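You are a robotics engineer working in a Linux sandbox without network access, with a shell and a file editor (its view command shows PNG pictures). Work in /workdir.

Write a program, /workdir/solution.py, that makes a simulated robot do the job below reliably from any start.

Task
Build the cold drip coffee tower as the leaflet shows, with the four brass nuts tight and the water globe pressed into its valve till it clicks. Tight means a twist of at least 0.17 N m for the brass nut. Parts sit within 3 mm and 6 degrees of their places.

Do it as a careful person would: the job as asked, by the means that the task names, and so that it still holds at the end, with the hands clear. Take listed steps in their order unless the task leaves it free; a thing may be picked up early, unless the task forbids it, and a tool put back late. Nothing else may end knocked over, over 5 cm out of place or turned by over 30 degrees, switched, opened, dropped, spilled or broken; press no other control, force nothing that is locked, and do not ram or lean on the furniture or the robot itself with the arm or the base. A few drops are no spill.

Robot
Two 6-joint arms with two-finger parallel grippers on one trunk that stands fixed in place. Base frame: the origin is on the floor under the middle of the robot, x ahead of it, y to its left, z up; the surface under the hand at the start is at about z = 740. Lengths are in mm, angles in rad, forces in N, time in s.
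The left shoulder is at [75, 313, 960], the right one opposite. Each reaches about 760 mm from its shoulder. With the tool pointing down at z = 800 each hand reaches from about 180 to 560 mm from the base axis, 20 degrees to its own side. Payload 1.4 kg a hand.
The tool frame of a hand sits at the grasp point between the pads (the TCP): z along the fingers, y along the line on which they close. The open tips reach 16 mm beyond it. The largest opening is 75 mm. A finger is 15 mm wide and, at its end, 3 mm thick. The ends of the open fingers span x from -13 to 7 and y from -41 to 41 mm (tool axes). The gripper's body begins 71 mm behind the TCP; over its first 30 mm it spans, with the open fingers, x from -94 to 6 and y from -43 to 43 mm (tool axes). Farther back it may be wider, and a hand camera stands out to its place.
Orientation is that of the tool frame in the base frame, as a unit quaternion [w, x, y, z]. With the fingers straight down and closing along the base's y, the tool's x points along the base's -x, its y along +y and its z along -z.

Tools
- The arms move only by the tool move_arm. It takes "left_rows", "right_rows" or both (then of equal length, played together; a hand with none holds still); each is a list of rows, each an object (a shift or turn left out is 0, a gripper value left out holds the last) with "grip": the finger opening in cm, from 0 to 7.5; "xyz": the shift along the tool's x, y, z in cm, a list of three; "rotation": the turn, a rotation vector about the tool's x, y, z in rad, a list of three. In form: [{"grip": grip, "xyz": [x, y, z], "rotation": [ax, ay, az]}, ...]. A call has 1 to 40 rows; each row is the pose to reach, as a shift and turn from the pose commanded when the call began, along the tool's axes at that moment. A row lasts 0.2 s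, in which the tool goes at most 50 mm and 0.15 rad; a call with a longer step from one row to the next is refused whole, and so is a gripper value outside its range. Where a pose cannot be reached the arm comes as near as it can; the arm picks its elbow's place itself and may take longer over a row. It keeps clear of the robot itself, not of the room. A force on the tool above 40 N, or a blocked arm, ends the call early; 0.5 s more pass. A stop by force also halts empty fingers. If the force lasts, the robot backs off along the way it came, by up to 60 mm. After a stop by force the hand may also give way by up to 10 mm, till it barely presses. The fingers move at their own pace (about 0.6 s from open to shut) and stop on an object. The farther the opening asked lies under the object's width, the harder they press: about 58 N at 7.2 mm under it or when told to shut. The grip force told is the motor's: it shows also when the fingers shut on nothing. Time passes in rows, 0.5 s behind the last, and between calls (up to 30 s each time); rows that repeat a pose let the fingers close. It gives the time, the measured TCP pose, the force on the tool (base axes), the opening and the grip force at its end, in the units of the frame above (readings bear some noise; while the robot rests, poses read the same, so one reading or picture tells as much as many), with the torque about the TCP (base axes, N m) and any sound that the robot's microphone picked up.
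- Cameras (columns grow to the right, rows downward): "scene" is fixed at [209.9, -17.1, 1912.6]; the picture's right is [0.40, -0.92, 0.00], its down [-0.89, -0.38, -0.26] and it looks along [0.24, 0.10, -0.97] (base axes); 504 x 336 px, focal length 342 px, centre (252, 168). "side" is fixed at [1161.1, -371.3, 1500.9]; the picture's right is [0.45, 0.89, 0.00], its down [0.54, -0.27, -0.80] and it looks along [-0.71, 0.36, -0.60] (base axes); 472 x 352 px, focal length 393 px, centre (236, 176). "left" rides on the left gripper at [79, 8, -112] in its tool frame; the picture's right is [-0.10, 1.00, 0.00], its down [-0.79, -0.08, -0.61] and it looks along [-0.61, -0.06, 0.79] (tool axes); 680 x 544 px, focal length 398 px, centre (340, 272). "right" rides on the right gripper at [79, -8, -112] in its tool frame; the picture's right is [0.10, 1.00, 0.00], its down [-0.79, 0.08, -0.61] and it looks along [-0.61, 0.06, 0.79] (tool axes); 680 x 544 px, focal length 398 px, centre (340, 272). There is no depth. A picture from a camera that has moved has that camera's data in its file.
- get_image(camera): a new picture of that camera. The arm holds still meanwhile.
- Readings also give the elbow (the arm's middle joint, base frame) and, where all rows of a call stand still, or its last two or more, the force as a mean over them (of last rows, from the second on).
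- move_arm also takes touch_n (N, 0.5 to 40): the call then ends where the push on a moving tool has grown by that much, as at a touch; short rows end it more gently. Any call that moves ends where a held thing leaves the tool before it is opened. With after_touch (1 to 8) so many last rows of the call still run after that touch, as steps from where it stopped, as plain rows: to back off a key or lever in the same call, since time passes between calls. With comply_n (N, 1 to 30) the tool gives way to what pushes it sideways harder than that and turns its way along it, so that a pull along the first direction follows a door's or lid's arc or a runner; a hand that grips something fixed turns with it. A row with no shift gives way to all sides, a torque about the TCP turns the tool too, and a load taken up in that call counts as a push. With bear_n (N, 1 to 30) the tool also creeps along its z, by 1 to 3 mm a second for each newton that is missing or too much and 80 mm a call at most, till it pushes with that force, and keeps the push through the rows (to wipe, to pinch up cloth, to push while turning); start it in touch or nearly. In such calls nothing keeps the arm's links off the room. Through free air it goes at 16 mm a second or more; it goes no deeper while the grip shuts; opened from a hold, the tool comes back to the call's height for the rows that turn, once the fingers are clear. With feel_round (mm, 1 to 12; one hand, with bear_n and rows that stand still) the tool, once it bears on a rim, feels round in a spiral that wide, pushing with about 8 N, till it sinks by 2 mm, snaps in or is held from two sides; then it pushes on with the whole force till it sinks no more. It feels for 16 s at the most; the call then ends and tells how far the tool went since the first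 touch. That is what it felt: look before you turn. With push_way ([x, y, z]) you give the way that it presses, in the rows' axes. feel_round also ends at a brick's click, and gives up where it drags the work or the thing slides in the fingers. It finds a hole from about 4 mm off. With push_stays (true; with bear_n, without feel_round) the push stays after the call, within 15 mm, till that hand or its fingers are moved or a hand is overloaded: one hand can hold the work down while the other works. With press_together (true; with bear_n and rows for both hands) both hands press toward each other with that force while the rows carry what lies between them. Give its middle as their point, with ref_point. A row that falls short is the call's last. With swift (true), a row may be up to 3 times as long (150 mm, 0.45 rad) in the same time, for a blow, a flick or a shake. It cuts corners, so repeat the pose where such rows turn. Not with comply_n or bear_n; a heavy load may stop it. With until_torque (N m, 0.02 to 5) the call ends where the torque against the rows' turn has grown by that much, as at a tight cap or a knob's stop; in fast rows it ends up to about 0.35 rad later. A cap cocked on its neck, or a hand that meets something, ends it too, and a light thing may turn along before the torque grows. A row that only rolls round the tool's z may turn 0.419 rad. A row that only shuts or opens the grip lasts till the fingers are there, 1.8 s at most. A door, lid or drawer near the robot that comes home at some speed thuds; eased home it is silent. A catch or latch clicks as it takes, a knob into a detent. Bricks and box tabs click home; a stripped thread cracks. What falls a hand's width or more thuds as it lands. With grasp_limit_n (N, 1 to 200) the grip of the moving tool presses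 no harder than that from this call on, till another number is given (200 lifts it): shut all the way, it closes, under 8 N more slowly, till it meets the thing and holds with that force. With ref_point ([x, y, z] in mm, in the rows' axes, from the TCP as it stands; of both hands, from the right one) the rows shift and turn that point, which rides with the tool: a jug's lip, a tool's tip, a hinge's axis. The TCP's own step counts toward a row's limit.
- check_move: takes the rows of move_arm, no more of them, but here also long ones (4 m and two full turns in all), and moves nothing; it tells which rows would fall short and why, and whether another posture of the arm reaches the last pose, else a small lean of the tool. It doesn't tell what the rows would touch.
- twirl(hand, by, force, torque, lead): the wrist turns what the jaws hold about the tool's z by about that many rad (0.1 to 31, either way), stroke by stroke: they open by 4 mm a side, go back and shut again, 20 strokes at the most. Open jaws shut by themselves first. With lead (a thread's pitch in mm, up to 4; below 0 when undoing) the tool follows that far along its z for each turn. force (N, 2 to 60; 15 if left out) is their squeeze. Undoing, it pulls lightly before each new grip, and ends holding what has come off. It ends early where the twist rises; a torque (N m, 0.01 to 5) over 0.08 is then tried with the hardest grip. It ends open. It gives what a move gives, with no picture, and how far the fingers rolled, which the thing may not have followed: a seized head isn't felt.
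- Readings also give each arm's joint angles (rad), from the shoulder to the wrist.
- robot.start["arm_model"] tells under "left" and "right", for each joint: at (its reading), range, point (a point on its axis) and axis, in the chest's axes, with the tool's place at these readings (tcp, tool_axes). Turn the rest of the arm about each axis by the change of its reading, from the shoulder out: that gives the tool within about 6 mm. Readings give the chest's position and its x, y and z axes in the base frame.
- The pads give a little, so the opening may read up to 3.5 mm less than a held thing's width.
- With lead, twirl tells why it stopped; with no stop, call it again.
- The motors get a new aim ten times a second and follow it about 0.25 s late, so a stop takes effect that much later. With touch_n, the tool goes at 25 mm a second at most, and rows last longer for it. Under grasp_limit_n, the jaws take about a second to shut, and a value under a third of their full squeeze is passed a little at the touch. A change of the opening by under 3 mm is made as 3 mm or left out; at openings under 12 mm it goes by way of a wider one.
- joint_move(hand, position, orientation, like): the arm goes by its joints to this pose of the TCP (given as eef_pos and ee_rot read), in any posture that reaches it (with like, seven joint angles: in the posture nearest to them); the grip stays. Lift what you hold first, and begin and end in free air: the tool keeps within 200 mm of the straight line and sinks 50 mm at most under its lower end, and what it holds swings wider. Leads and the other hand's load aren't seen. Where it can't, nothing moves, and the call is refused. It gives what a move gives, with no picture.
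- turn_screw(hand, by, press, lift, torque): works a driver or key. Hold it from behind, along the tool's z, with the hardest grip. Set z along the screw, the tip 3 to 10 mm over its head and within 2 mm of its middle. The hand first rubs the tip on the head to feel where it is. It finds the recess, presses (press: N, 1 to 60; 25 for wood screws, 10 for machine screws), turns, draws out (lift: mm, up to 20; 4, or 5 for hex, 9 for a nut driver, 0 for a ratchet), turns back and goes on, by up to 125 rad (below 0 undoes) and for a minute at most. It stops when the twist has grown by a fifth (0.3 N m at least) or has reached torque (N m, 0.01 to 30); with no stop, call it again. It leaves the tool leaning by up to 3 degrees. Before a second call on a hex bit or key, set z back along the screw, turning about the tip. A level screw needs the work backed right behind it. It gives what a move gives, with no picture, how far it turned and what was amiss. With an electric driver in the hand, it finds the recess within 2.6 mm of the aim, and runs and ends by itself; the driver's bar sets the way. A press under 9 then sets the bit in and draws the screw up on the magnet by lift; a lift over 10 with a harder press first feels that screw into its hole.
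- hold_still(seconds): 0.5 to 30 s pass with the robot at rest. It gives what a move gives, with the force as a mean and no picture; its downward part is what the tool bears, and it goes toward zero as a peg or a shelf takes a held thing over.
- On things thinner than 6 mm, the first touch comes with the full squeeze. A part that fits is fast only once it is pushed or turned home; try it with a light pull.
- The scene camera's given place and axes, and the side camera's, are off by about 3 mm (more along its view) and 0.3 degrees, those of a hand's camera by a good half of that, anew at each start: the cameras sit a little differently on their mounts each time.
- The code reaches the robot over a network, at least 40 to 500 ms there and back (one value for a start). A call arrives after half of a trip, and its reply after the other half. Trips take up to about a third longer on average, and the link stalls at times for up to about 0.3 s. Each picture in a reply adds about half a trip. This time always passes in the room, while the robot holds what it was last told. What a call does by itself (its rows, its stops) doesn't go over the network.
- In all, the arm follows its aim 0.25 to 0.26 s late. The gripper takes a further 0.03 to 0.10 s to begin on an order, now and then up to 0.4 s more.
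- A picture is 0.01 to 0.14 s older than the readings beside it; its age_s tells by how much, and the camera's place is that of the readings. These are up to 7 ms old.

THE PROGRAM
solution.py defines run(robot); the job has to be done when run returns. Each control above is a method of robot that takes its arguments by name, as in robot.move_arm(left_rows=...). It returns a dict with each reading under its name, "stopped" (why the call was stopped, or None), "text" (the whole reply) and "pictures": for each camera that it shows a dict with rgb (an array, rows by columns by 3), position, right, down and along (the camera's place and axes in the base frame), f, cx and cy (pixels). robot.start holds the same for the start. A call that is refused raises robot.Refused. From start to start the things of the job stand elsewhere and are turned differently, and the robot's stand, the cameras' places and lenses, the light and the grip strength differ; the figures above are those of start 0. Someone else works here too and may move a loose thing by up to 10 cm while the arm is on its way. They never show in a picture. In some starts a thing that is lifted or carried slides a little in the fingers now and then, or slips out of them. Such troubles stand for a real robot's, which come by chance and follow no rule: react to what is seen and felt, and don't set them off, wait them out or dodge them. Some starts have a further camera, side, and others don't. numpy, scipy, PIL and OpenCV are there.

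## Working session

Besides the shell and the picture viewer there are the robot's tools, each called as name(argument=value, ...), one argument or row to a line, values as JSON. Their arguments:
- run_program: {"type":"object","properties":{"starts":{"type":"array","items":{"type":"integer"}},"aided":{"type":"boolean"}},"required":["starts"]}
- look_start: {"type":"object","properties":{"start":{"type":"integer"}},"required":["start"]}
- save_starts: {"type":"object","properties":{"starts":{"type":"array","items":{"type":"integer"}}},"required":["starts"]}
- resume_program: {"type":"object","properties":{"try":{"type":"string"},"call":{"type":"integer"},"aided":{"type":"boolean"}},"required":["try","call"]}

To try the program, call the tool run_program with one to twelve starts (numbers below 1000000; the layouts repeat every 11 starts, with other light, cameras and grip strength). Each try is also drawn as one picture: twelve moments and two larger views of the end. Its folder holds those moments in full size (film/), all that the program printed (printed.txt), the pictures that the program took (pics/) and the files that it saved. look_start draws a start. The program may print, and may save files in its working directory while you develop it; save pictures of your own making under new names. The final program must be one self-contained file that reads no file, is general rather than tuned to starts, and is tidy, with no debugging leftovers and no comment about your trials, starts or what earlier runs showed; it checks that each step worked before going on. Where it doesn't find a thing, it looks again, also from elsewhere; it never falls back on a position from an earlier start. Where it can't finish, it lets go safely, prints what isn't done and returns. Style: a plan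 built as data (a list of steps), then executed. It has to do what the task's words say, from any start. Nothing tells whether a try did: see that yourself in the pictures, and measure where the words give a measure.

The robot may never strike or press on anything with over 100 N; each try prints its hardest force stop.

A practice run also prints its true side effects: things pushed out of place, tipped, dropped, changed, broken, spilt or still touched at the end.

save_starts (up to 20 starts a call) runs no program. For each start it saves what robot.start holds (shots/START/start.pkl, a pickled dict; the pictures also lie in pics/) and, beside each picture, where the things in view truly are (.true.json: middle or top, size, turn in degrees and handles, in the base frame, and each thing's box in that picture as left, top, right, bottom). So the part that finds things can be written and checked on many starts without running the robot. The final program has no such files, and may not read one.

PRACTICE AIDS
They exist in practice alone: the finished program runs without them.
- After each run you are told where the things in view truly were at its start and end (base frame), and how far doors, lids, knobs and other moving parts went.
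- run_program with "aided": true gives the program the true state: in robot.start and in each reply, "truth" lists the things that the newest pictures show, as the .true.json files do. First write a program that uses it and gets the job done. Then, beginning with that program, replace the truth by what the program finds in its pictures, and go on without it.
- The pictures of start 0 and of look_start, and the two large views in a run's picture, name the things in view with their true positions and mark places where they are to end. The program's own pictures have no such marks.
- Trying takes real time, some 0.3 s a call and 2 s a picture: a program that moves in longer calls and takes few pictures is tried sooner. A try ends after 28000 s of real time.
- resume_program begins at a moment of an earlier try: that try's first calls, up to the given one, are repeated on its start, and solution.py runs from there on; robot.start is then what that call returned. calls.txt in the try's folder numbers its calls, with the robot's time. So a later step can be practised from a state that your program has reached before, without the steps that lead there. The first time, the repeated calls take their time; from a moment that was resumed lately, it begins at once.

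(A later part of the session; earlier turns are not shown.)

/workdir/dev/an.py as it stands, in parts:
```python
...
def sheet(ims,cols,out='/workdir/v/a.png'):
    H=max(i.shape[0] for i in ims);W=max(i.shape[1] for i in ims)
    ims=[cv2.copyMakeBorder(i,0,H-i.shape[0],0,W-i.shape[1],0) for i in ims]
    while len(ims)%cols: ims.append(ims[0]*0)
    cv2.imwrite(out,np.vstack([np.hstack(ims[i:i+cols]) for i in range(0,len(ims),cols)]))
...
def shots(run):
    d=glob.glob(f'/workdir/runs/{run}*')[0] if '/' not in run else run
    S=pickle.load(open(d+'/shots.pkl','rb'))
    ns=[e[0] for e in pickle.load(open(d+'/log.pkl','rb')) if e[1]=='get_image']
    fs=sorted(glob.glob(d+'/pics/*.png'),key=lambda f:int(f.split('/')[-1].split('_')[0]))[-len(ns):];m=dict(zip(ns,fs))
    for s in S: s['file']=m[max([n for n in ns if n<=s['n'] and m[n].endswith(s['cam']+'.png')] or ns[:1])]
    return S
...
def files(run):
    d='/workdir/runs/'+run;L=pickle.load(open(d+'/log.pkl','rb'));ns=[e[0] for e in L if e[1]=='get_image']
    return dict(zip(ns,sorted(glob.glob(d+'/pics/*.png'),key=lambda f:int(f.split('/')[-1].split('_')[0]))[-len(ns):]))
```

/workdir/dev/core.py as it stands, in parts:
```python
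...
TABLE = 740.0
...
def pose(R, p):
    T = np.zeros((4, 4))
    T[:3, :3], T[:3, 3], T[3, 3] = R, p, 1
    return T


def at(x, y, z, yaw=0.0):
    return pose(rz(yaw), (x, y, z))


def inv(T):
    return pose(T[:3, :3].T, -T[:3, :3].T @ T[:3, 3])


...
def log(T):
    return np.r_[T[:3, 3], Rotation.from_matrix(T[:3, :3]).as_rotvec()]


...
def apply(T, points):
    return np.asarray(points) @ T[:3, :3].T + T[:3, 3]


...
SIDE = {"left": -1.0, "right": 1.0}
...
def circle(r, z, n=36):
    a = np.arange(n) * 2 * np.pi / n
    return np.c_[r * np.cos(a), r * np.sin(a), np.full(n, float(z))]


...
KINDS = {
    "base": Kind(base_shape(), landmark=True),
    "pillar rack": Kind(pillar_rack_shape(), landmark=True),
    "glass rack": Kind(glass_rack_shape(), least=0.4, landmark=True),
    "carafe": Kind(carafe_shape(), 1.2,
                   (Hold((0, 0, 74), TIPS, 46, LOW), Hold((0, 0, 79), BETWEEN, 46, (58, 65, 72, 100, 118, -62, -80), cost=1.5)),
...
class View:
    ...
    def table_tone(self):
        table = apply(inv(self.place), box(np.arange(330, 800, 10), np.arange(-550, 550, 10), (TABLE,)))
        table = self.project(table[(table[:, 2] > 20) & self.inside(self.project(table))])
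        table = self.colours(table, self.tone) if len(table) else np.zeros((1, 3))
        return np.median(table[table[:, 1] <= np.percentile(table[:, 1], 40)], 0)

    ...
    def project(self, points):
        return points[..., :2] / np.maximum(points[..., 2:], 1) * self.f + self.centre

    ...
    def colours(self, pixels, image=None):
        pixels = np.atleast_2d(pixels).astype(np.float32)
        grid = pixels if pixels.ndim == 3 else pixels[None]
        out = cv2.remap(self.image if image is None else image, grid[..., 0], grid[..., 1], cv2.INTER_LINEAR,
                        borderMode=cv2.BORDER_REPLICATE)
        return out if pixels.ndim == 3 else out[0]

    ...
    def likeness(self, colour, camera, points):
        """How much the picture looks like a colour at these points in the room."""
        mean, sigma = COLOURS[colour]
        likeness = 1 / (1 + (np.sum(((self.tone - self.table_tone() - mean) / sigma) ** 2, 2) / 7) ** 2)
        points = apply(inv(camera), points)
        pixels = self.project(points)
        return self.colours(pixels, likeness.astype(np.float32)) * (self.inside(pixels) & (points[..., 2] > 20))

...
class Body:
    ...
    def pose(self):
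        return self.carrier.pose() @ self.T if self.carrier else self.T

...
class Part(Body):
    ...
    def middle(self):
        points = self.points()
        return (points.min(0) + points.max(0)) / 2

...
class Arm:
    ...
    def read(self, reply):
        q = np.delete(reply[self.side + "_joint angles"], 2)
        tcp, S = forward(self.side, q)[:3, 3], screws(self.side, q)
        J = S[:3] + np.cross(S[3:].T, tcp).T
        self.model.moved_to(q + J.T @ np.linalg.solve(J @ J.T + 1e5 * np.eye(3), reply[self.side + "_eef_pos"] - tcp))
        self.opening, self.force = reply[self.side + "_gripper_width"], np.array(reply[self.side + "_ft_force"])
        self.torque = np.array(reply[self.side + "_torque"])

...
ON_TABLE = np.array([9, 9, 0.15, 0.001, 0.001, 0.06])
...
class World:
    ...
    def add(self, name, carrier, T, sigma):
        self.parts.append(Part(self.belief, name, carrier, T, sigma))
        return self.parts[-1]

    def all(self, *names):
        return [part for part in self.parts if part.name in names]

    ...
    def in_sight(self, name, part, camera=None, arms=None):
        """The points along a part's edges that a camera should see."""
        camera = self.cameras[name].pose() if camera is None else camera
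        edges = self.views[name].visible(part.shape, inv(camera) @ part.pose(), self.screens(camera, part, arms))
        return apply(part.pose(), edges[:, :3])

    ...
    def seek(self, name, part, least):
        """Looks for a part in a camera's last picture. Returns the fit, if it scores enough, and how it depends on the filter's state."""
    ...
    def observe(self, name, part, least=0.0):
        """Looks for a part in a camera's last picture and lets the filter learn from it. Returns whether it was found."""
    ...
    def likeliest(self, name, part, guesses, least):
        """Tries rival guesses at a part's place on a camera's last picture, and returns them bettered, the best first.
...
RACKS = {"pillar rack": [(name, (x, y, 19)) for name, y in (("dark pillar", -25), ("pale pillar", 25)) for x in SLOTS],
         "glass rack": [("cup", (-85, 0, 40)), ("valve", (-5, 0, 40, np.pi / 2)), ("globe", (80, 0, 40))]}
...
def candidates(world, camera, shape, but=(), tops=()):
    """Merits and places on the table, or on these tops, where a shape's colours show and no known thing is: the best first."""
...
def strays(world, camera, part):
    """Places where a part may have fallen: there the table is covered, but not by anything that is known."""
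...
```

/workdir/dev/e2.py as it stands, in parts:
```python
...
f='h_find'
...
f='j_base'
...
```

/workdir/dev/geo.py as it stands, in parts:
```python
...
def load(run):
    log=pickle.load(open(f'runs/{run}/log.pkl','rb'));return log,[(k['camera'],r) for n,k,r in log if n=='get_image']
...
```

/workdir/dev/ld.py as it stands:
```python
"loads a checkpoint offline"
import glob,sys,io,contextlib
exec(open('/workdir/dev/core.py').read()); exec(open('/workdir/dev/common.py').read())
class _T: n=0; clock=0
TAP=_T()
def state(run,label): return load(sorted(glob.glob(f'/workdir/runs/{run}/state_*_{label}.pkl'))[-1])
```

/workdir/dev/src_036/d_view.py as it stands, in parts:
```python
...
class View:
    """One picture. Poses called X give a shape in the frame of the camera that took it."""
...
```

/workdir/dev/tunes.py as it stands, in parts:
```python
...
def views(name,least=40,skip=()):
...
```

View /workdir/runs/036_start81/film.png

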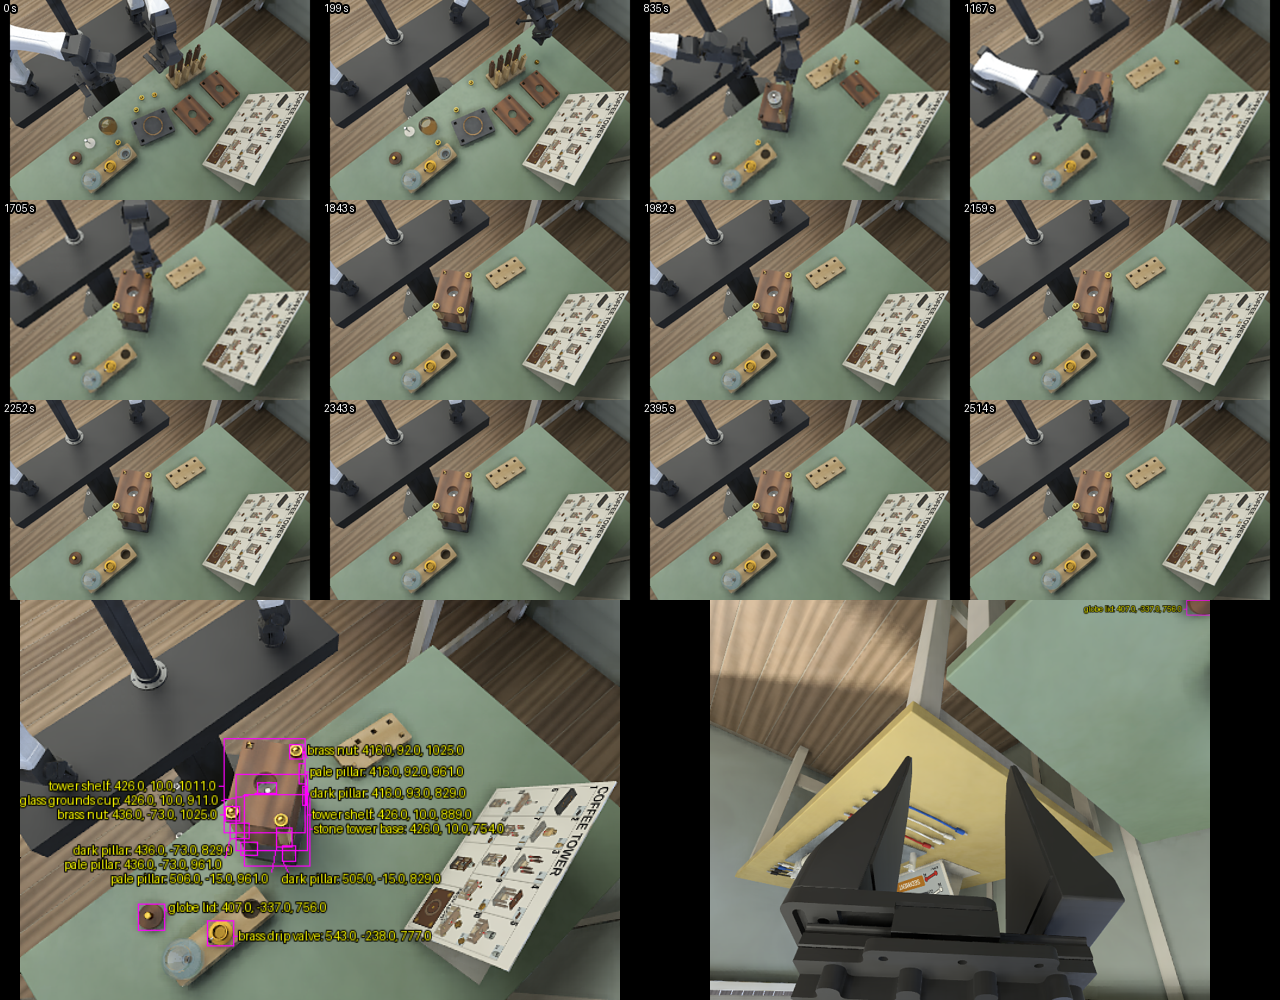

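```bash
cd /workdir/dev; export OMP_NUM_THREADS=1; cat > t30.py <<'E'
exec(open('ld.py').read())
import an
ims=[]
for run in ('036_start81','036_start82'):
    fs=sorted(glob.glob(f'/workdir/runs/{run}/state_*_mishap.pkl'),key=lambda f:int(f.split('state_')[1].split('_')[0]))
    w,_=load(fs[0]);n=int(fs[0].split('state_')[1].split('_')[0]);print(run,n,w.cameras['scene'].pose()[:3,3],w.edge)
    sh=an.shots(run) if hasattr(an,'shots') else None
    for p in w.all('nut'): print(p.middle(),p.doubted,w.views['scene'].project(apply(inv(w.cameras['scene'].pose()),p.middle()[None])))
E
python3 t30.py; cat v2.py; sed -n '/def shots/,/^def/p' an.py; grep -n scene ../runs/036_start81/calls.txt | sed -n '1,40p' | cut -c1-60 | tr '\n' ';'
```

```text
036_start81 460 [ 749.718 -130.022 1815.737] 294.0
[ 474.533 -148.78   748.567] False [[180.871 239.013]]
[342.166 159.793 748.246] False [[236.657 138.564]]
[475.572 497.401 748.257] False [[347.631 103.825]]
[410.359 472.5   748.25 ] True [[327.137  94.527]]
036_start82 485 [ 733.402   18.58  1890.954] 292.0
[393.696 178.632 748.42 ] False [[201.594 138.194]]
[ 440.238 -210.525  748.26 ] False [[127.689 243.568]]
[ 339.907 -201.169  748.253] False [[105.918 219.664]]
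[387.859 427.5   748.25 ] True [[250.1    81.302]]
#!/usr/bin/env python3
"v2.py run:call[:name] ...: these pictures with the last fit of each (or the named) part"
from an import *
import sys
ims=[];sc=.8;FS=functools.lru_cache(None)(files);SH=functools.lru_cache(None)(shots)
for a in sys.argv[1:]:
    run,n,*name=a.split(':');n=int(n);f=FS(run)[n];S=[s for s in SH('/workdir/runs/'+run) if s['file']==f]
    im=cv2.resize(cv2.imread(f),None,fx=sc,fy=sc,interpolation=cv2.INTER_CUBIC);t=''
    if name: S=[s for s in S if name[0] in s['name']][-1:]
    for s in S:
        t+=f" {s['name'][:6]}{s['score']:.2f}"
        for p in s['px']: cv2.circle(im,tuple(np.round(((p+.5)*sc-.5)*16).astype(int)),9,(255,0,255) if s['ok'] else (0,0,255),-1,cv2.LINE_AA,4)
    cv2.putText(im,f'{run[-2:]} {n} {f.split("_")[-1][0]}'+t,(2,im.shape[0]-6),0,.42,(0,255,255));ims.append(im)
sheet(ims,min(3 if len(ims)>4 else 2,len(ims)))
def shots(run):
    d=glob.glob(f'/workdir/runs/{run}*')[0] if '/' not in run else run
    S=pickle.load(open(d+'/shots.pkl','rb'))
    ns=[e[0] for e in pickle.load(open(d+'/log.pkl','rb')) if e[1]=='get_image']
    fs=sorted(glob.glob(d+'/pics/*.png'),key=lambda f:int(f.split('/')[-1].split('_')[0]))[-len(ns):];m=dict(zip(ns,fs))
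    for s in S: s['file']=m[max([n for n in ns if n<=s['n'] and m[n].endswith(s['cam']+'.png')] or ns[:1])]
    return S
@functools.lru_cache(None)
def first_view(d,cam): return View(pic(sorted(glob.glob(f'{d}/*_{cam}.png'),key=lambda f:int(f.split('/')[-1].split('_')[0]))[0]))
```

```bash
cd /workdir/dev; export OMP_NUM_THREADS=1; grep -n "nut" ../runs/036_start81/out.txt | head -12; grep -n "nut" ../runs/036_start82/out.txt | head -8; grep -v '^      \|^  File\|^    \|Traceback\|Trouble' ../runs/036_start82/out.txt | grep -A6 "upper shelf: the nut" | cut -c1-120; cat > t31.py <<'E'
exec(open('ld.py').read())
ims=[]
for run in ('036_start81','036_start82'):
    w,_=state(run,'survey')
    fs=sorted(glob.glob(f'/workdir/runs/{run}/pics/*scene.png'),key=lambda f:int(f.split('/')[-1].split('_')[0]))
    im=cv2.resize(cv2.imread(fs[1] if len(fs)>1 else fs[0]),None,fx=3,fy=3,interpolation=cv2.INTER_CUBIC)
    for p in w.all('nut'):
        u=w.views['scene'].project(apply(inv(w.cameras['scene'].pose()),p.middle()[None]))[0];print(p.middle())
        cv2.circle(im,tuple(((u+.5)*3).astype(int)),22,(0,0,255),1)
    ims.append(im[150:850,200:1150])
cv2.imwrite('/workdir/v/a.png',np.hstack(ims))
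E
python3 t31.py
```

```text
22:      scene nut ok 0.83 s0 n87 d[-1.8  3.8 -0.1]
23:      scene nut ok 0.76 s0 n88 d[-3.6  2.5  0. ]
24:      scene nut ok 0.78 s0 n88 d[ 2.4 -3.3 -0.1]
25:      scene nut NO 
31:      left nut ok 0.64 s2 n44 d[ 2.  -3.   0.2]
59:      right nut ok 0.70 s9 n46 d[-1.   1.8  0.7]
117:[39 t89] fit nut left 0.25 16.0 [-1.2   0.69 19.79] 24 0.0
120:      left nut ok 0.65 s0 n82 d[0.3 0.7 0.3]
123:      left nut ok 0.65 s2 n82 d[0.2 0.3 0.1]
132:      left nut ok 0.62 s3 n75 d[0.9 1.1 0.1]
133:      left nut ok 0.62 s2 n75 d[0.8 1.1 0.2]
134:      left nut ok 0.61 s4 n75 d[ 0.1  1.7 -2.8]
23:      scene nut ok 0.80 s1 n87 d[-6.9  5.8  0.1]
24:      scene nut ok 0.70 s0 n88 d[ 2.8 -1.3 -0.4]
25:      scene nut ok 0.74 s0 n88 d[-3.5 -0.7 -0.1]
26:      scene nut NO 
38:      left nut ok 0.79 s2 n82 d[ 1.3 -2.7 -0. ]
46:      right nut ok 0.68 s5 n73 d[-0.6 -0.   0.4]
82:[31 t80] fit nut right 0.28 16.0 [-0.98 -0.98 19.79] 24 0.0
88:      right nut ok 0.64 s2 n82 d[ 3.1 -0.1  0.1]
upper shelf: the nut is not where it should be
[489 t1067] MISHAP
[497 t1094] confirm nut [ 322.5  -102.5   748.25] 0.0 [-0.0, -0.12, -0.12, -0.12]
[501 t1104] confirm nut [387.86 427.5  748.25] 0.0 [0.0, -0.0, -0.12, -0.12]
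[505 t1111] confirm nut [367.21 387.93 767.87] 0.0 [-0.0, -0.0, -0.12, -0.12]
[510 t1124] confirm nut [441.8  -44.83 907.79] 89.73 [0.31, 0.3, -0.0, -0.12]
[514 t1133] confirm nut [ 695.51 -110.15  792.13] 89.69 [1.07, 0.98, 0.91, 0.54]
[ 476.36 -146.46  748.25]
[376.89  72.48 748.25]
[407.55 131.96 748.25]
[410.36 472.5  748.25]
[394.27 180.41 748.25]
[405.76 -56.05 748.25]
[362.21  16.94 748.25]
[387.86 427.5  748.25]
```

View /workdir/v/a.png

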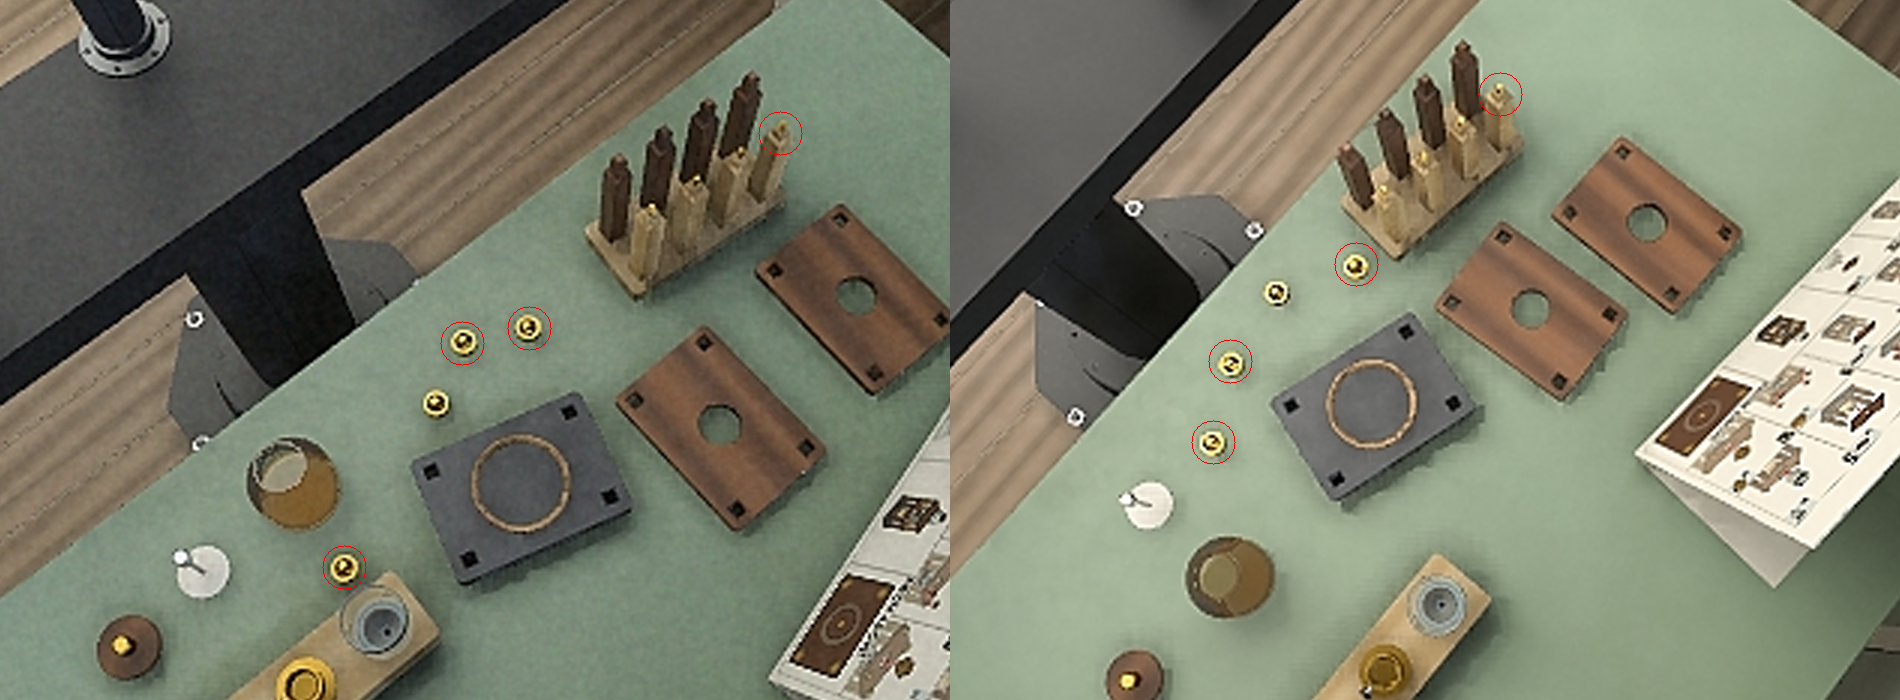

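```bash
cd /workdir/dev; export OMP_NUM_THREADS=1; cat t24.py; sed -n '/^class View/,$p' ../src/d_view.py | sed -n '1,115p'; sed -n '/^def pic/,/^def/p' an.py; sed -n '/^def keep/,/^def mishap/p' common.py
```

```text
import sys,core
from fake import *
core.note=lambda *a:0
core.World.park=lambda w:0
core.face=lambda *a,**k:False
Fake.get_image=lambda s,camera:dict(pictures={camera:s.start['pictures'][camera]})
ims=[]
for st in map(int,sys.argv[1:]):
    R=Fake(st);w=World(R)
    try: survey(w)
    except Trouble as e: print(e)
    C=inv(w.cameras['scene'].pose());v=w.views['scene']
    im=draw(v,[(p.shape,C@p.pose()) for p in w.parts if p.carrier is None],1);cv2.putText(im,str(st),(2,14),0,.5,(0,255,255));ims.append(im)
sheet(ims,3)
class View:
    """One picture. Poses called X give a shape in the frame of the camera that took it."""

    def __init__(self, picture, earlier=None):
        self.rgb, self.f = picture["rgb"], picture["f"]
        axes_given = np.array([picture["right"], picture["down"], picture["along"]]).T
        self.place = pose(Rotation.from_matrix(axes_given).as_matrix(), picture["position"])
        self.centre = np.array([picture["cx"], picture["cy"]]) - 0.5
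        self.size = np.array(self.rgb.shape[1::-1])
        self.image = cv2.GaussianBlur(16 * np.sqrt(self.rgb.astype(np.float32) + 8), (0, 0), 0.7)
        gx, gy = cv2.Sobel(self.image, -1, 1, 0) / 8, cv2.Sobel(self.image, -1, 0, 1) / 8
        xx, yy, xy = (gx * gx).sum(2), (gy * gy).sum(2), (gx * gy).sum(2)
        self.grain = np.dstack([xx - yy, 2 * xy]) / (xx + yy + 9)[..., None]
        self._blurred, self._tints = {}, {}
        self.cast = earlier.cast if earlier else self.table_tone() @ (0, 1, -1)

    def tone(self):
        """The logarithms of brightness, red over green and blue over green."""
        tone = np.log(self.rgb.astype(np.float32) + 4)
        return np.dstack([tone.mean(2), tone[..., 0] - tone[..., 1], tone[..., 2] - tone[..., 1]])

    def table_tone(self):
        table = apply(inv(self.place), box(np.arange(330, 800, 10), np.arange(-550, 550, 10), (TABLE,)))
        table = self.project(table[(table[:, 2] > 20) & self.inside(self.project(table))])
        table = self.colours(table, self.tone) if len(table) else np.zeros((1, 3))
        return np.median(table[table[:, 1] <= np.percentile(table[:, 1], 40)], 0)

    def tint(self, warmth):
        """For each pixel, a weight that is 1 where something of at least this warmth of colour is right beside it, else 0.5."""
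        if warmth not in self._tints:
            warmest = cv2.dilate(2 * np.log(self.image[..., 0] / self.image[..., 2]), np.ones((5, 5), np.uint8))
            self._tints[warmth] = np.clip((warmest - float(self.cast) - warmth) / 0.15 + 0.5, 0.5, 1)
        return self._tints[warmth]

    def project(self, points):
        return points[..., :2] / np.maximum(points[..., 2:], 1) * self.f + self.centre

    def inside(self, pixels, border=3):
        return ((pixels > border) & (pixels < self.size - 1 - border)).all(-1)

    def visible(self, shape, X, screens=()):
        """The shape's edge samples that are in sight. Screens are solids with their poses."""
        eye = inv(X)[:3, 3]
        edges = shape.edges
        first, second = (np.sum(unit(eye - edges[:, :3]) * edges[:, k:k + 3], 1) for k in (6, 9))
        faced = np.maximum(first, second) >= 0.12 * np.linalg.norm(edges[:, 6:9], axis=1)
        edges = edges[(first * second < 0) | (edges[:, 12] > 0) & faced]
        points = apply(X, edges[:, :3])
        keep = (points[:, 2] > 20) & self.inside(self.project(points))
        return edges[keep][~hidden(points[keep], [(solid, X) for solid in shape.solids if solid.opaque] + list(screens))]

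    def trace(self, edges, X):
        """The pixels of edge samples and the directions across them."""
        points = apply(X, edges[:, :3])
        pixels = self.project(points)
        along = self.project(points + 0.1 * edges[:, 3:6] @ X[:3, :3].T) - pixels
        return pixels, unit(along[:, ::-1] * (1, -1))

    def slopes(self, points, directions, X):
        """How far the shape's points move along these picture directions with a shift and turn of X."""
        P = apply(X, points)
        G = (np.c_[directions, -np.sum(directions * P[:, :2], 1) / P[:, 2]] * self.f / P[:, 2:]) @ X[:3, :3]
        return np.c_[G, np.cross(points, G)]

    def scan(self, edges, X, reach, blur, warmth):
        """How well the edges suit the picture at every shift within reach."""
        if (reach, blur, warmth) not in self._blurred:
            grain = cv2.GaussianBlur(self.grain * self.tint(warmth)[..., None], (0, 0), blur) * blur ** 0.5
            self._blurred[reach, blur, warmth] = [np.pad(grain[..., k], reach) for k in (0, 1)]
        straight, slant = self._blurred[reach, blur, warmth]
        total = np.zeros((2 * reach + 1, 2 * reach + 1), np.float32)
        pixels, across = self.trace(edges, X)
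        for (u, v), (a, b), weight in zip(np.round(pixels).astype(int), across.tolist(), votes(edges).tolist()):
            window = np.s_[v:v + 2 * reach + 1, u:u + 2 * reach + 1]
            total += straight[window] * (weight * (a * a - b * b)) + slant[window] * (weight * 2 * a * b)
        return total

    def colours(self, pixels, image=None):
        pixels = np.atleast_2d(pixels).astype(np.float32)
        grid = pixels if pixels.ndim == 3 else pixels[None]
        out = cv2.remap(self.image if image is None else image, grid[..., 0], grid[..., 1], cv2.INTER_LINEAR,
                        borderMode=cv2.BORDER_REPLICATE)
        return out if pixels.ndim == 3 else out[0]

    def match(self, pixels, across, reach, warmth):
        """For each sample, the way to the likeliest edge across it, and that edge's strength (0 to 1)."""
        steps = np.arange(-reach - 1, reach + 1.1, 0.5)
        line = pixels[:, None] + across[:, None] * steps[:, None]
        along = (across[:, ::-1] * (1, -1))[:, None]
        profile = sum(self.colours(line + k * along) for k in (-1.2, 0, 1.2)) / 3
        slope = np.linalg.norm(profile[:, 2:] - profile[:, :-2], axis=2)
        before, here, after, steps = slope[:, :-2], slope[:, 1:-1], slope[:, 2:], steps[2:-2]
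        tint = self.colours(line[:, 2:-2], self.tint(warmth))
        merit = np.where((here >= before) & (here > after), tint * here / (here + 6), 0) * np.exp(-0.8 * (steps / reach) ** 2)
        best = np.arange(len(pixels)), merit.argmax(1)
        before, here, after = before[best], here[best], after[best]
        way = steps[best[1]] + 0.25 * (before - after) / np.minimum(before - 2 * here + after, -1e-6)
        found = merit[best] > 0
        return np.where(found, way, 0), np.where(found, tint[best] * here ** 2 / (here ** 2 + 9), 0)

    def refine(self, shape, X, expected, spread, screens, reaches):
        """Fits X to the edges, held back by the covariance of the expected pose."""
        prior = np.linalg.inv(spread)
        for reach in reaches:
            edges = self.visible(shape, X, screens)
            if len(edges) < MIN_SAMPLES:
                return None
            pixels, across = self.trace(edges, X)
            way, strength = self.match(pixels, across, reach, shape.warmth)
            found = pixels + across * way[:, None]
            for _ in range(4):
                miss = np.sum((found - self.project(apply(X, edges[:, :3]))) * across, 1)
                J = self.slopes(edges[:, :3], across, X)
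                weight = strength / (1 + (miss / (0.35 * reach)) ** 2) ** 2
def pic(f):
    p=json.load(open(f[:-3]+'json'));p['rgb']=np.ascontiguousarray(cv2.imread(f)[:,:,::-1]);return p
def truth(tr,name,j=0,z=740):
def keep(label, *state):
    Keep(open(f'state_{TAP.n}_{label.replace(" ", "_")}.pkl', 'wb')).dump((TAP.n, state))
def load(path):
    TAP.n, state = Load(open(path, 'rb')).load(); return state
def mishap(world):
```

```bash
cd /workdir/dev; export OMP_NUM_THREADS=1; sed -n '/    def likeness/,$p' ../src/d_view.py; cat fake.py; cat > t32.py <<'E'
"nut candidates on the parked scene pictures of runs"
exec(open('ld.py').read())
import json
report=lambda *a:0
def pic(f):
    p=json.load(open(f[:-3]+'json'));p['rgb']=np.ascontiguousarray(cv2.imread(f)[:,:,::-1]);return p
for d in sorted(glob.glob('/workdir/runs/03[56]_start*')):
    w,_=state(d.split('/')[-1],'survey')
    fs=sorted(glob.glob(d+'/pics/*scene.png'),key=lambda f:int(f.split('/')[-1].split('_')[0]))
    w.views['scene']=View(pic(fs[1]),View(pic(fs[0])))
    w.parts=[p for p in w.parts if p.name!='nut']
    c=candidates(w,'scene',KINDS['nut'].shape)[:7];nut=w.add('nut',None,np.eye(4),ON_TABLE)
    print(d[-2:],' '.join(f"{m:.2f}/{w.likeliest('scene',nut,[(0,None,T,ON_TABLE)],0)[0][0]:.2f}" for m,T in c))
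E
python3 t32.py
```

```text
    def likeness(self, colour, camera, points):
        """How much the picture looks like a colour at these points in the room."""
        mean, sigma = COLOURS[colour]
        likeness = 1 / (1 + (np.sum(((self.tone - self.table_tone() - mean) / sigma) ** 2, 2) / 7) ** 2)
        points = apply(inv(camera), points)
        pixels = self.project(points)
        return self.colours(pixels, likeness.astype(np.float32)) * (self.inside(pixels) & (points[..., 2] > 20))

    def colour_map(self, colour, camera, xs, ys, z):
        return self.likeness(colour, camera, box(xs, ys, [z]).reshape(len(xs), len(ys), 3))

    def table_edge(self, camera):
        """The x of the table's near edge."""
        xs = np.arange(150, 550, 2.0)
        green = self.colour_map("table", camera, xs, np.arange(-400, 400, 5.0), TABLE).mean(1)
        return xs[np.argmin(np.cumsum(green - 0.2))]

    def sweep(self, shape, camera, middle, reach, level=TABLE, cell=2.5):
        """Places on a level, within reach of the middle, at which a shape's colours show: merits and poses."""
        paints = [(colour, points) for colour, points in shape.paints if colour != "table" or level == TABLE]
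        rim = int(max(np.linalg.norm(points[:, :2], axis=1).max() for _, points in paints) / cell) + 2
        xs, ys = (m + cell * np.arange(-int(r / cell) - rim, int(r / cell) + rim + 1) for m, r in zip(middle, reach))
        layers = [self.colour_map(colour, camera, xs, ys, level + points[0, 2]) for colour, points in paints]
        n, m = len(xs) - 2 * rim, len(ys) - 2 * rim
        best, turns = np.zeros((n, m)), np.zeros((n, m))
        for yaw in np.arange(72 if shape.period else 1) * np.pi / 36:
            merit = 1.0
            for layer, (_, points) in zip(layers, paints):
                cells = np.round((points @ rz(yaw).T)[:, :2] / cell).astype(int) + rim
                merit = merit * sum(layer[i:i + n, j:j + m] for i, j in cells) / len(cells)
            turns[merit > best] = yaw
            best = np.maximum(best, merit)
        best = best ** (1 / len(layers))
        peaks = np.argwhere((best == cv2.dilate(best, np.ones((11, 11)))) & (best > (0.6 if level == TABLE else 0.72)))
        return [(best[i, j], at(xs[i + rim], ys[j + rim], level, turns[i, j])) for i, j in peaks]


MIN_SAMPLES = 14


def hidden(points, screens):
    """Which of these points in a camera's frame lie behind screens."""
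    rays, behind = unit(points), np.zeros(len(points), bool)
    for solid, X in screens:
        middle = apply(X, solid.middle)
        near = ~behind & (middle @ middle - (rays @ middle) ** 2 < solid.radius ** 2)
        if near.any():
            back = inv(X)
            behind[near] = solid.hides(back[:3, 3], apply(back, points[near]))
    return behind


def votes(edges):
    """The samples' shares in a score. Edges of each direction count alike, so long ones can't outvote a part's ends."""
    group = np.abs(edges[:, 3:6]).argmax(1)
    weights = 1 / (np.bincount(group)[group] + 12)
    return weights / weights.sum()


@dataclass
class Fit:
    """A shape found in a picture.

    Score is the share of its edges that matched, and points are their samples. Info and pull are what
    they tell, in information form. Tug and surprise measure the way from the expected pose by its spread.
    """
    X: np.ndarray
    score: float
    points: np.ndarray
    info: np.ndarray
    pull: np.ndarray
    tug: np.ndarray
    surprise: float
"kinematic stand-in for the robot: no pictures but those of a recorded run; for testing planners"
from an import *
class Fake:
    class Refused(Exception): pass
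    def __init__(s,start):
        s.start=pickle.load(open(f'/workdir/shots/{start}/start.pkl','rb'));s.st=start
        s.q={h:np.delete(s.start[h+'_joint angles'],2) for h in SIDE};s.w={h:75 for h in SIDE};s.t=0
    def reply(s):
        r=dict(stopped=None,text='',clock=s.t)
        for h in SIDE: r.update({h+'_joint angles':np.insert(s.q[h],2,0),h+'_eef_pos':forward(h,s.q[h])[:3,3],h+'_gripper_width':s.w[h],h+'_ft_force':np.zeros(3),h+'_torque':np.zeros(3),h+'_grip_force':0})
        return r
    def joint_move(s,hand,position,orientation,like):
        s.q[hand]=inverse(hand,pose(Rotation.from_quat(np.roll(orientation,-1)).as_matrix(),position))[0];return s.reply()
    def move_arm(s,**k):
        for h in SIDE:
            if h+'_rows' in k:
                r=k[h+'_rows'][-1];s.q[h]=inverse(h,forward(h,s.q[h])@exp(np.r_[np.array(r['xyz'])*10,r['rotation']]))[0];s.w[h]=r.get('grip',s.w[h]/10)*10;s.t+=.2*len(k[h+'_rows'])+.7
        return s.reply()
    def get_image(s,camera):
        if camera=='scene': return dict(pictures={camera:pic(sorted(glob.glob(f'/workdir/runs/008_start{s.st}/pics/*_scene.png'))[1])})
        p=dict(s.start['pictures'][camera]);p['rgb']=p['rgb']*0;return dict(pictures={camera:p})
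08 0.80/0.77 0.71/0.84 0.66/0.39 0.65/0.45 0.63/0.59
60 0.72/0.76 0.72/0.73 0.71/0.75 0.71/0.75
61 0.90/0.77 0.88/0.72 0.88/0.83 0.82/0.62 0.74/0.97
62 0.75/0.78 0.74/0.77 0.72/0.77 0.70/0.65 0.68/0.00
63 0.91/0.71 0.90/0.73 0.89/0.74 0.87/0.85 0.66/0.57 0.62/0.84
64 0.91/0.79 0.90/0.82 0.89/0.83 0.89/0.80 0.72/0.80 0.70/0.95 0.67/0.43
65 0.85/0.72 0.84/0.80 0.74/0.78 0.73/0.79 0.72/0.67
66 0.89/0.82 0.88/0.73 0.87/0.82 0.83/0.84 0.71/0.70 0.63/0.82 0.62/0.82
67 0.73/0.72 0.71/0.75 0.71/0.77 0.71/0.78 0.61/0.00
68 0.86/0.64 0.81/0.70 0.77/0.82 0.76/0.77
69 0.91/0.87 0.91/0.83 0.87/0.86 0.84/0.83 0.68/0.61
70 0.85/0.75 0.84/0.78 0.82/0.79 0.69/0.68 0.67/0.00 0.63/0.00
71 0.75/0.84 0.71/0.65 0.71/0.55 0.66/0.83
72 0.96/0.80 0.88/0.77 0.87/0.78 0.85/0.74 0.61/0.00
73 0.82/0.56 0.77/0.58 0.77/0.71 0.77/0.64 0.63/0.00
74 0.87/0.79 0.81/0.84 0.80/0.87 0.78/0.87 0.70/0.00 0.63/0.00 0.62/0.00
75 0.95/0.81 0.91/0.73 0.89/0.76 0.89/0.74 0.70/0.58 0.69/0.00 0.67/0.00
76 0.74/0.56 0.74/0.68 0.72/0.80 0.67/0.58 0.61/0.64
77 0.96/0.80 0.96/0.84 0.93/0.80 0.93/0.81
78 0.92/0.64 0.90/0.55 0.89/0.54 0.88/0.81 0.65/0.00 0.61/0.00
79 0.87/0.80 0.86/0.75 0.81/0.64 0.80/0.71
80 0.84/0.87 0.81/0.83 0.79/0.79 0.74/0.74 0.70/0.78 0.60/0.80
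81 0.71/0.75 0.71/0.86 0.70/0.78 0.67/0.00 0.62/0.78
82 0.70/0.70 0.70/0.81 0.68/0.74 0.62/0.00
```

```bash
cd /workdir/dev; export OMP_NUM_THREADS=1; python3 - <<'E'
from an import *
F=files('036_start81')
ns=[n for n in sorted(F) if 800<n<845]
print([(n,F[n].split('_')[-1][0]) for n in ns])
ims=[]
for n in ns[-12:]:
    im=cv2.resize(cv2.imread(F[n]),(476,381));cv2.putText(im,str(n),(3,15),0,.5,(0,255,255));ims.append(im)
sheet(ims,4)
E
```

```text
[(802, 'l'), (803, 'l'), (805, 'l'), (807, 'l'), (809, 'l'), (810, 'l'), (812, 'l'), (813, 's'), (815, 'r'), (817, 'r'), (819, 'r'), (821, 'r'), (823, 'r'), (825, 'r'), (827, 'l'), (829, 'r'), (831, 'l'), (833, 'r'), (835, 'l'), (837, 'r'), (839, 'l'), (841, 'r'), (842, 's'), (843, 'r'), (844, 'l')]
```

View /workdir/v/a.png

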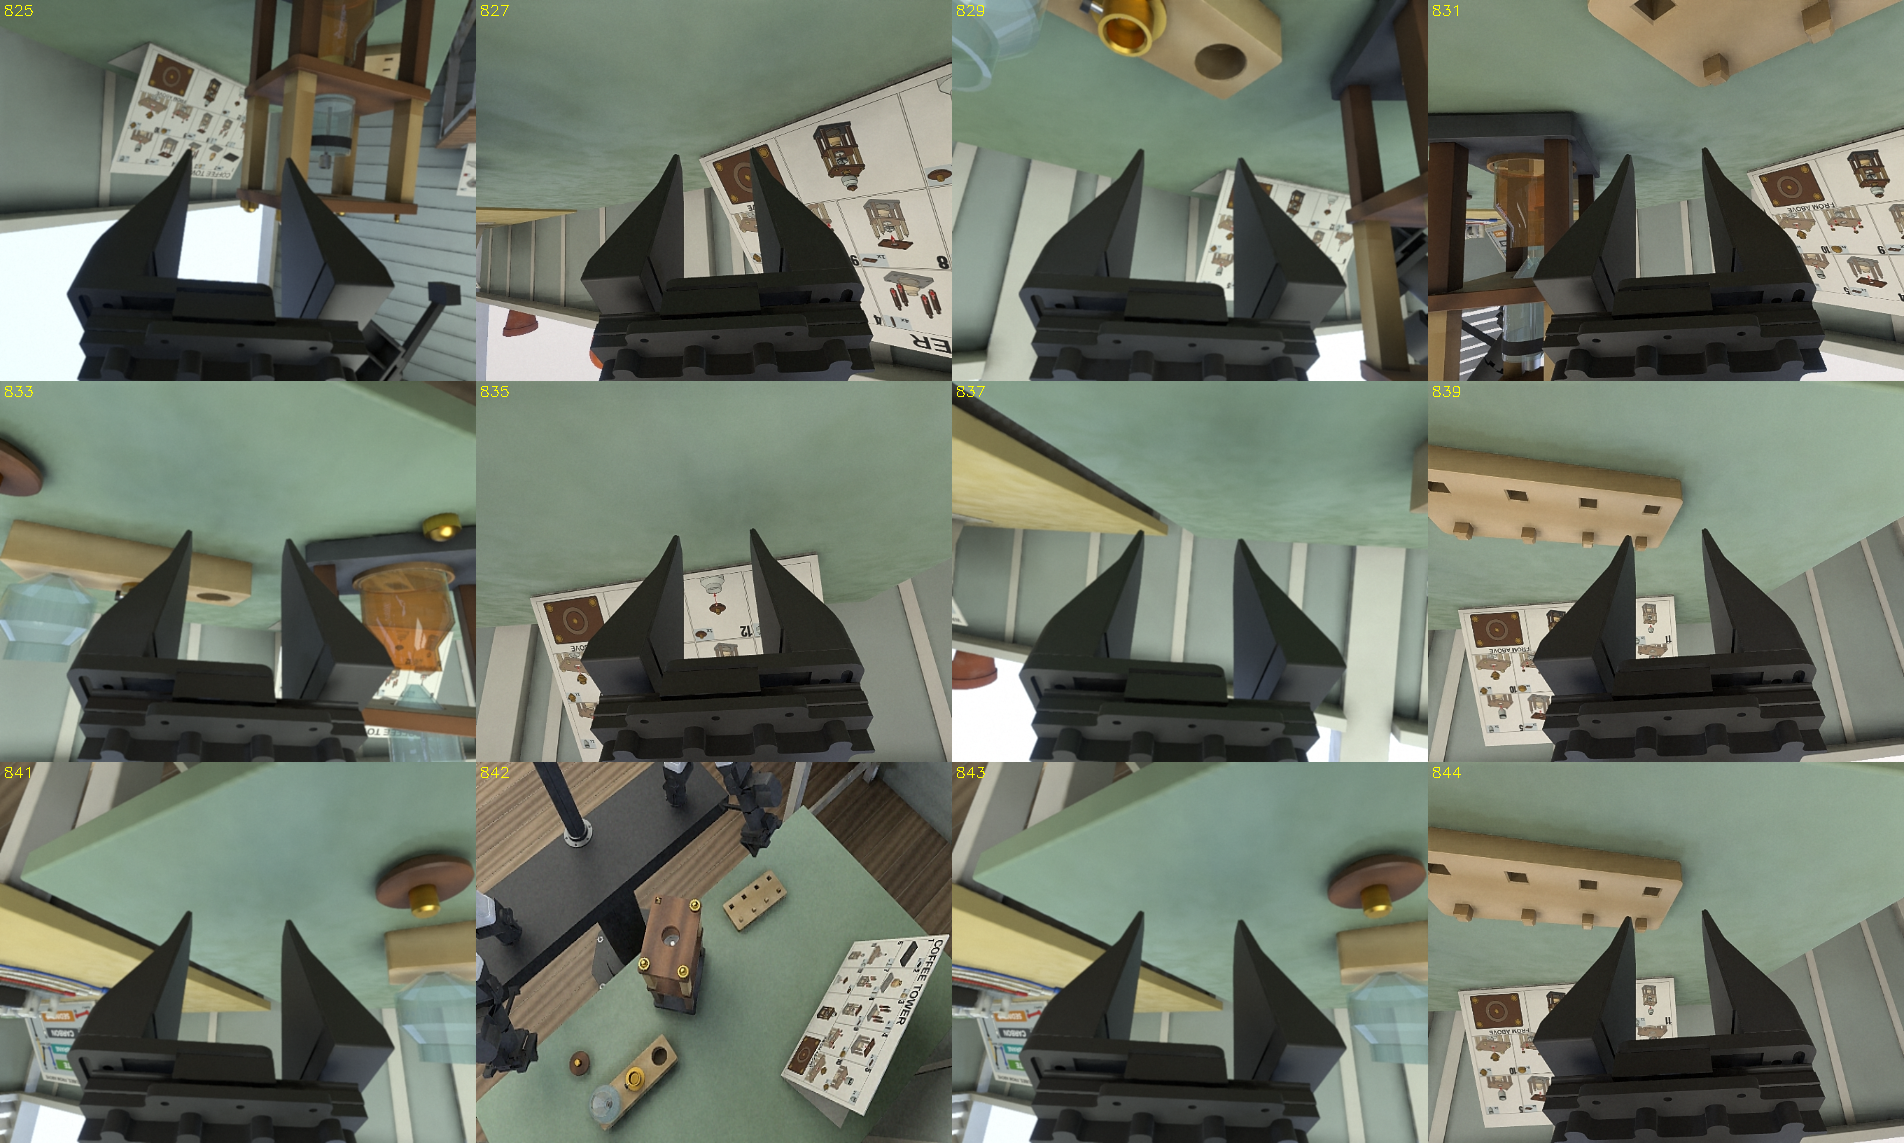

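```bash
cd /workdir/dev; export OMP_NUM_THREADS=1; cat > rp.py <<'E'
"replay helper: at(w,run,n) sets the arms and the view as they were at picture call n"
exec(open('ld.py').read())
import json,functools,pickle
report=lambda *a:0
def pic(f):
    p=json.load(open(f[:-3]+'json'));p['rgb']=np.ascontiguousarray(cv2.imread(f)[:,:,::-1]);return p
@functools.lru_cache(None)
def logof(run):
    L=pickle.load(open(f'/workdir/runs/{run}/log.pkl','rb'))
    ns=[e[0] for e in L if e[1]=='get_image']
    fs=sorted(glob.glob(f'/workdir/runs/{run}/pics/*.png'),key=lambda f:int(f.split('/')[-1].split('_')[0]))
    return L,dict(zip(ns,fs[-len(ns):])),fs
def cam_of(f): return f.split('_')[-1][:-4]
def goto(w,run,n):
    L,F,fs=logof(run)
    r=[e[3] for e in L if e[0]<=n and isinstance(e[3],dict) and 'left_eef_pos' in e[3]][-1]
    for a in w.arms.values(): a.read(r)
    cam=cam_of(F[n]);w.views[cam]=View(pic(F[n]),View(pic([f for f in fs if cam_of(f)==cam][0])))
    return cam
def states(run): return sorted((int(f.split('state_')[1].split('_')[0]),f) for f in glob.glob(f'/workdir/runs/{run}/state_*.pkl'))
E
cat > t33.py <<'E'
exec(open('rp.py').read())
run='036_start81';w,_=load([f for n,f in states(run) if n>780][0])
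nut=[p for p in w.all('nut') if not p.fitted][0]
for n in [n for n in logof(run)[1] if 795<n<900]:
    cam=goto(w,run,n)
    if cam in SIDE:
        for p in w.all('base','shelf'): w.observe(cam,p,0.52)
    tops=w.all('shelf','base',*RACKS)
    c=candidates(w,cam,nut.shape,[nut],tops)
    s=strays(w,cam,nut)
    if c or s: print(n,cam[0],' '.join(f"{m:.2f}@{T[0,3]:.0f},{T[1,3]:.0f},{T[2,3]:.0f}" for m,T in c[:4]),'|',' '.join(f"{T[0,3]:.0f},{T[1,3]:.0f}" for T in s[:4]))
E
python3 -c "
import pickle;L=pickle.load(open('/workdir/runs/036_start81/log.pkl','rb'));print(len(L[5]),[type(x) for x in L[5]])"; python3 t33.py
```

```text
4 [<class 'int'>, <class 'str'>, <class 'dict'>, <class 'dict'>]
813 s 0.88@471,-38,1018 0.82@366,5,896 0.81@383,-30,896 0.78@441,-38,763 | 344,-18
842 s 0.79@468,2,896 | 308,475
845 s 0.87@478,-38,1018 0.87@493,-38,1018 | 
848 s 0.79@468,2,896 | 
849 s 0.80@468,2,896 | 
868 s 0.88@476,-38,1018 0.81@373,-10,896 0.81@383,-30,896 0.79@451,-45,763 | 344,-18
896 s 0.77@468,2,896 | 
899 s 0.81@363,10,896 0.81@373,-10,896 0.78@448,-48,763 | 344,-18
```

```bash
cd /workdir/dev; export OMP_NUM_THREADS=1; cat > t34.py <<'E'
exec(open('rp.py').read())
# colour of real nuts in all kinds of pictures, and of false ones
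rows=[];ims=[]
for run in [f'036_start{s}' for s in range(71,83)]:
    w,_=state(run,'calibration');L,F,fs=logof(run);n1=[n for n,f in states(run) if 'calibration' in f][0]
    for n in [n for n in F if n<=n1]:
        cam=goto(w,run,n);v=w.views[cam];eye=w.cameras[cam].pose();tt=v.table_tone()
        for nut in w.all('nut'):
            if abs(nut.middle()[1])>400: continue
            if len(w.in_sight(cam,nut))<70: continue
            fit=w.seek(cam,nut,0.45)[0]
            if not fit: continue
            P=v.project(apply(fit.X,np.vstack([circle(r,9,12) for r in (3,6,9)])));t=v.colours(P,v.tone)-tt
            rows.append((cam in SIDE,t))
            if len(ims)<120 and n%3==0:
                u=v.project(apply(fit.X,np.array([[0,0,8.]])))[0];r=int(22*v.f/fit.X[2,3])+1
                ims.append(cv2.resize(cv2.getRectSubPix(v.rgb[:,:,::-1].copy(),(2*r,2*r),tuple(u)),(80,80),interpolation=cv2.INTER_NEAREST))
pickle.dump(rows,open('/tmp/nutcol.pkl','wb'))
for hand in (0,1):
    t=np.vstack([t for h,t in rows if h==hand]);print(hand,len(t)//36,np.percentile(t,[5,25,50,75,95],axis=0).T)
ims+=[ims[0]*0]*(-len(ims)%20)
cv2.imwrite('/workdir/v/a.png',np.vstack([np.hstack(ims[k:k+20]) for k in range(0,len(ims),20)]))
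run='036_start81';w,_=load([f for n,f in states(run) if n>780][0]);cam=goto(w,run,833);v=w.views[cam];eye=w.cameras[cam].pose()
print(v.table_tone())
for x,y in ((344,-18),):
    T=at(x,y,TABLE)
    for c,p in KINDS['nut'].shape.paints: print(c,v.likeness(c,eye,apply(T,p)),v.project(apply(inv(eye)@T,p)).mean(0))
    print(v.colours(v.project(apply(inv(eye)@T,circle(7,9,8))),v.tone)-v.table_tone())
E
python3 t34.py
```

```text
0 148 [[-1.6  -0.86 -0.38  0.02  0.35]
 [ 0.16  0.23  0.29  0.37  0.66]
 [-1.95 -1.1  -0.66 -0.39 -0.19]]
1 84 [[-0.87 -0.52 -0.28 -0.02  0.38]
 [ 0.15  0.28  0.32  0.36  0.43]
 [-1.16 -0.83 -0.69 -0.56 -0.33]]
[ 4.86 -0.15 -0.12]
brass [0.98 0.71 0.21 0.21 0.21 0.46 0.95 0.91] [652.56 201.91]
table [0.   0.   0.   0.   0.   0.   0.   0.92 0.85 0.76 0.94 0.06] [651.99 192.68]
[[-0.    0.37 -0.85]
 [-1.17  0.42 -1.06]
 [-0.58 -0.   -0.09]
 [-0.25 -0.01 -0.1 ]
 [-0.21 -0.02 -0.11]
 [-0.28  0.08 -0.26]
 [-0.58  0.22 -1.  ]
 [-0.63  0.3  -1.13]]
```

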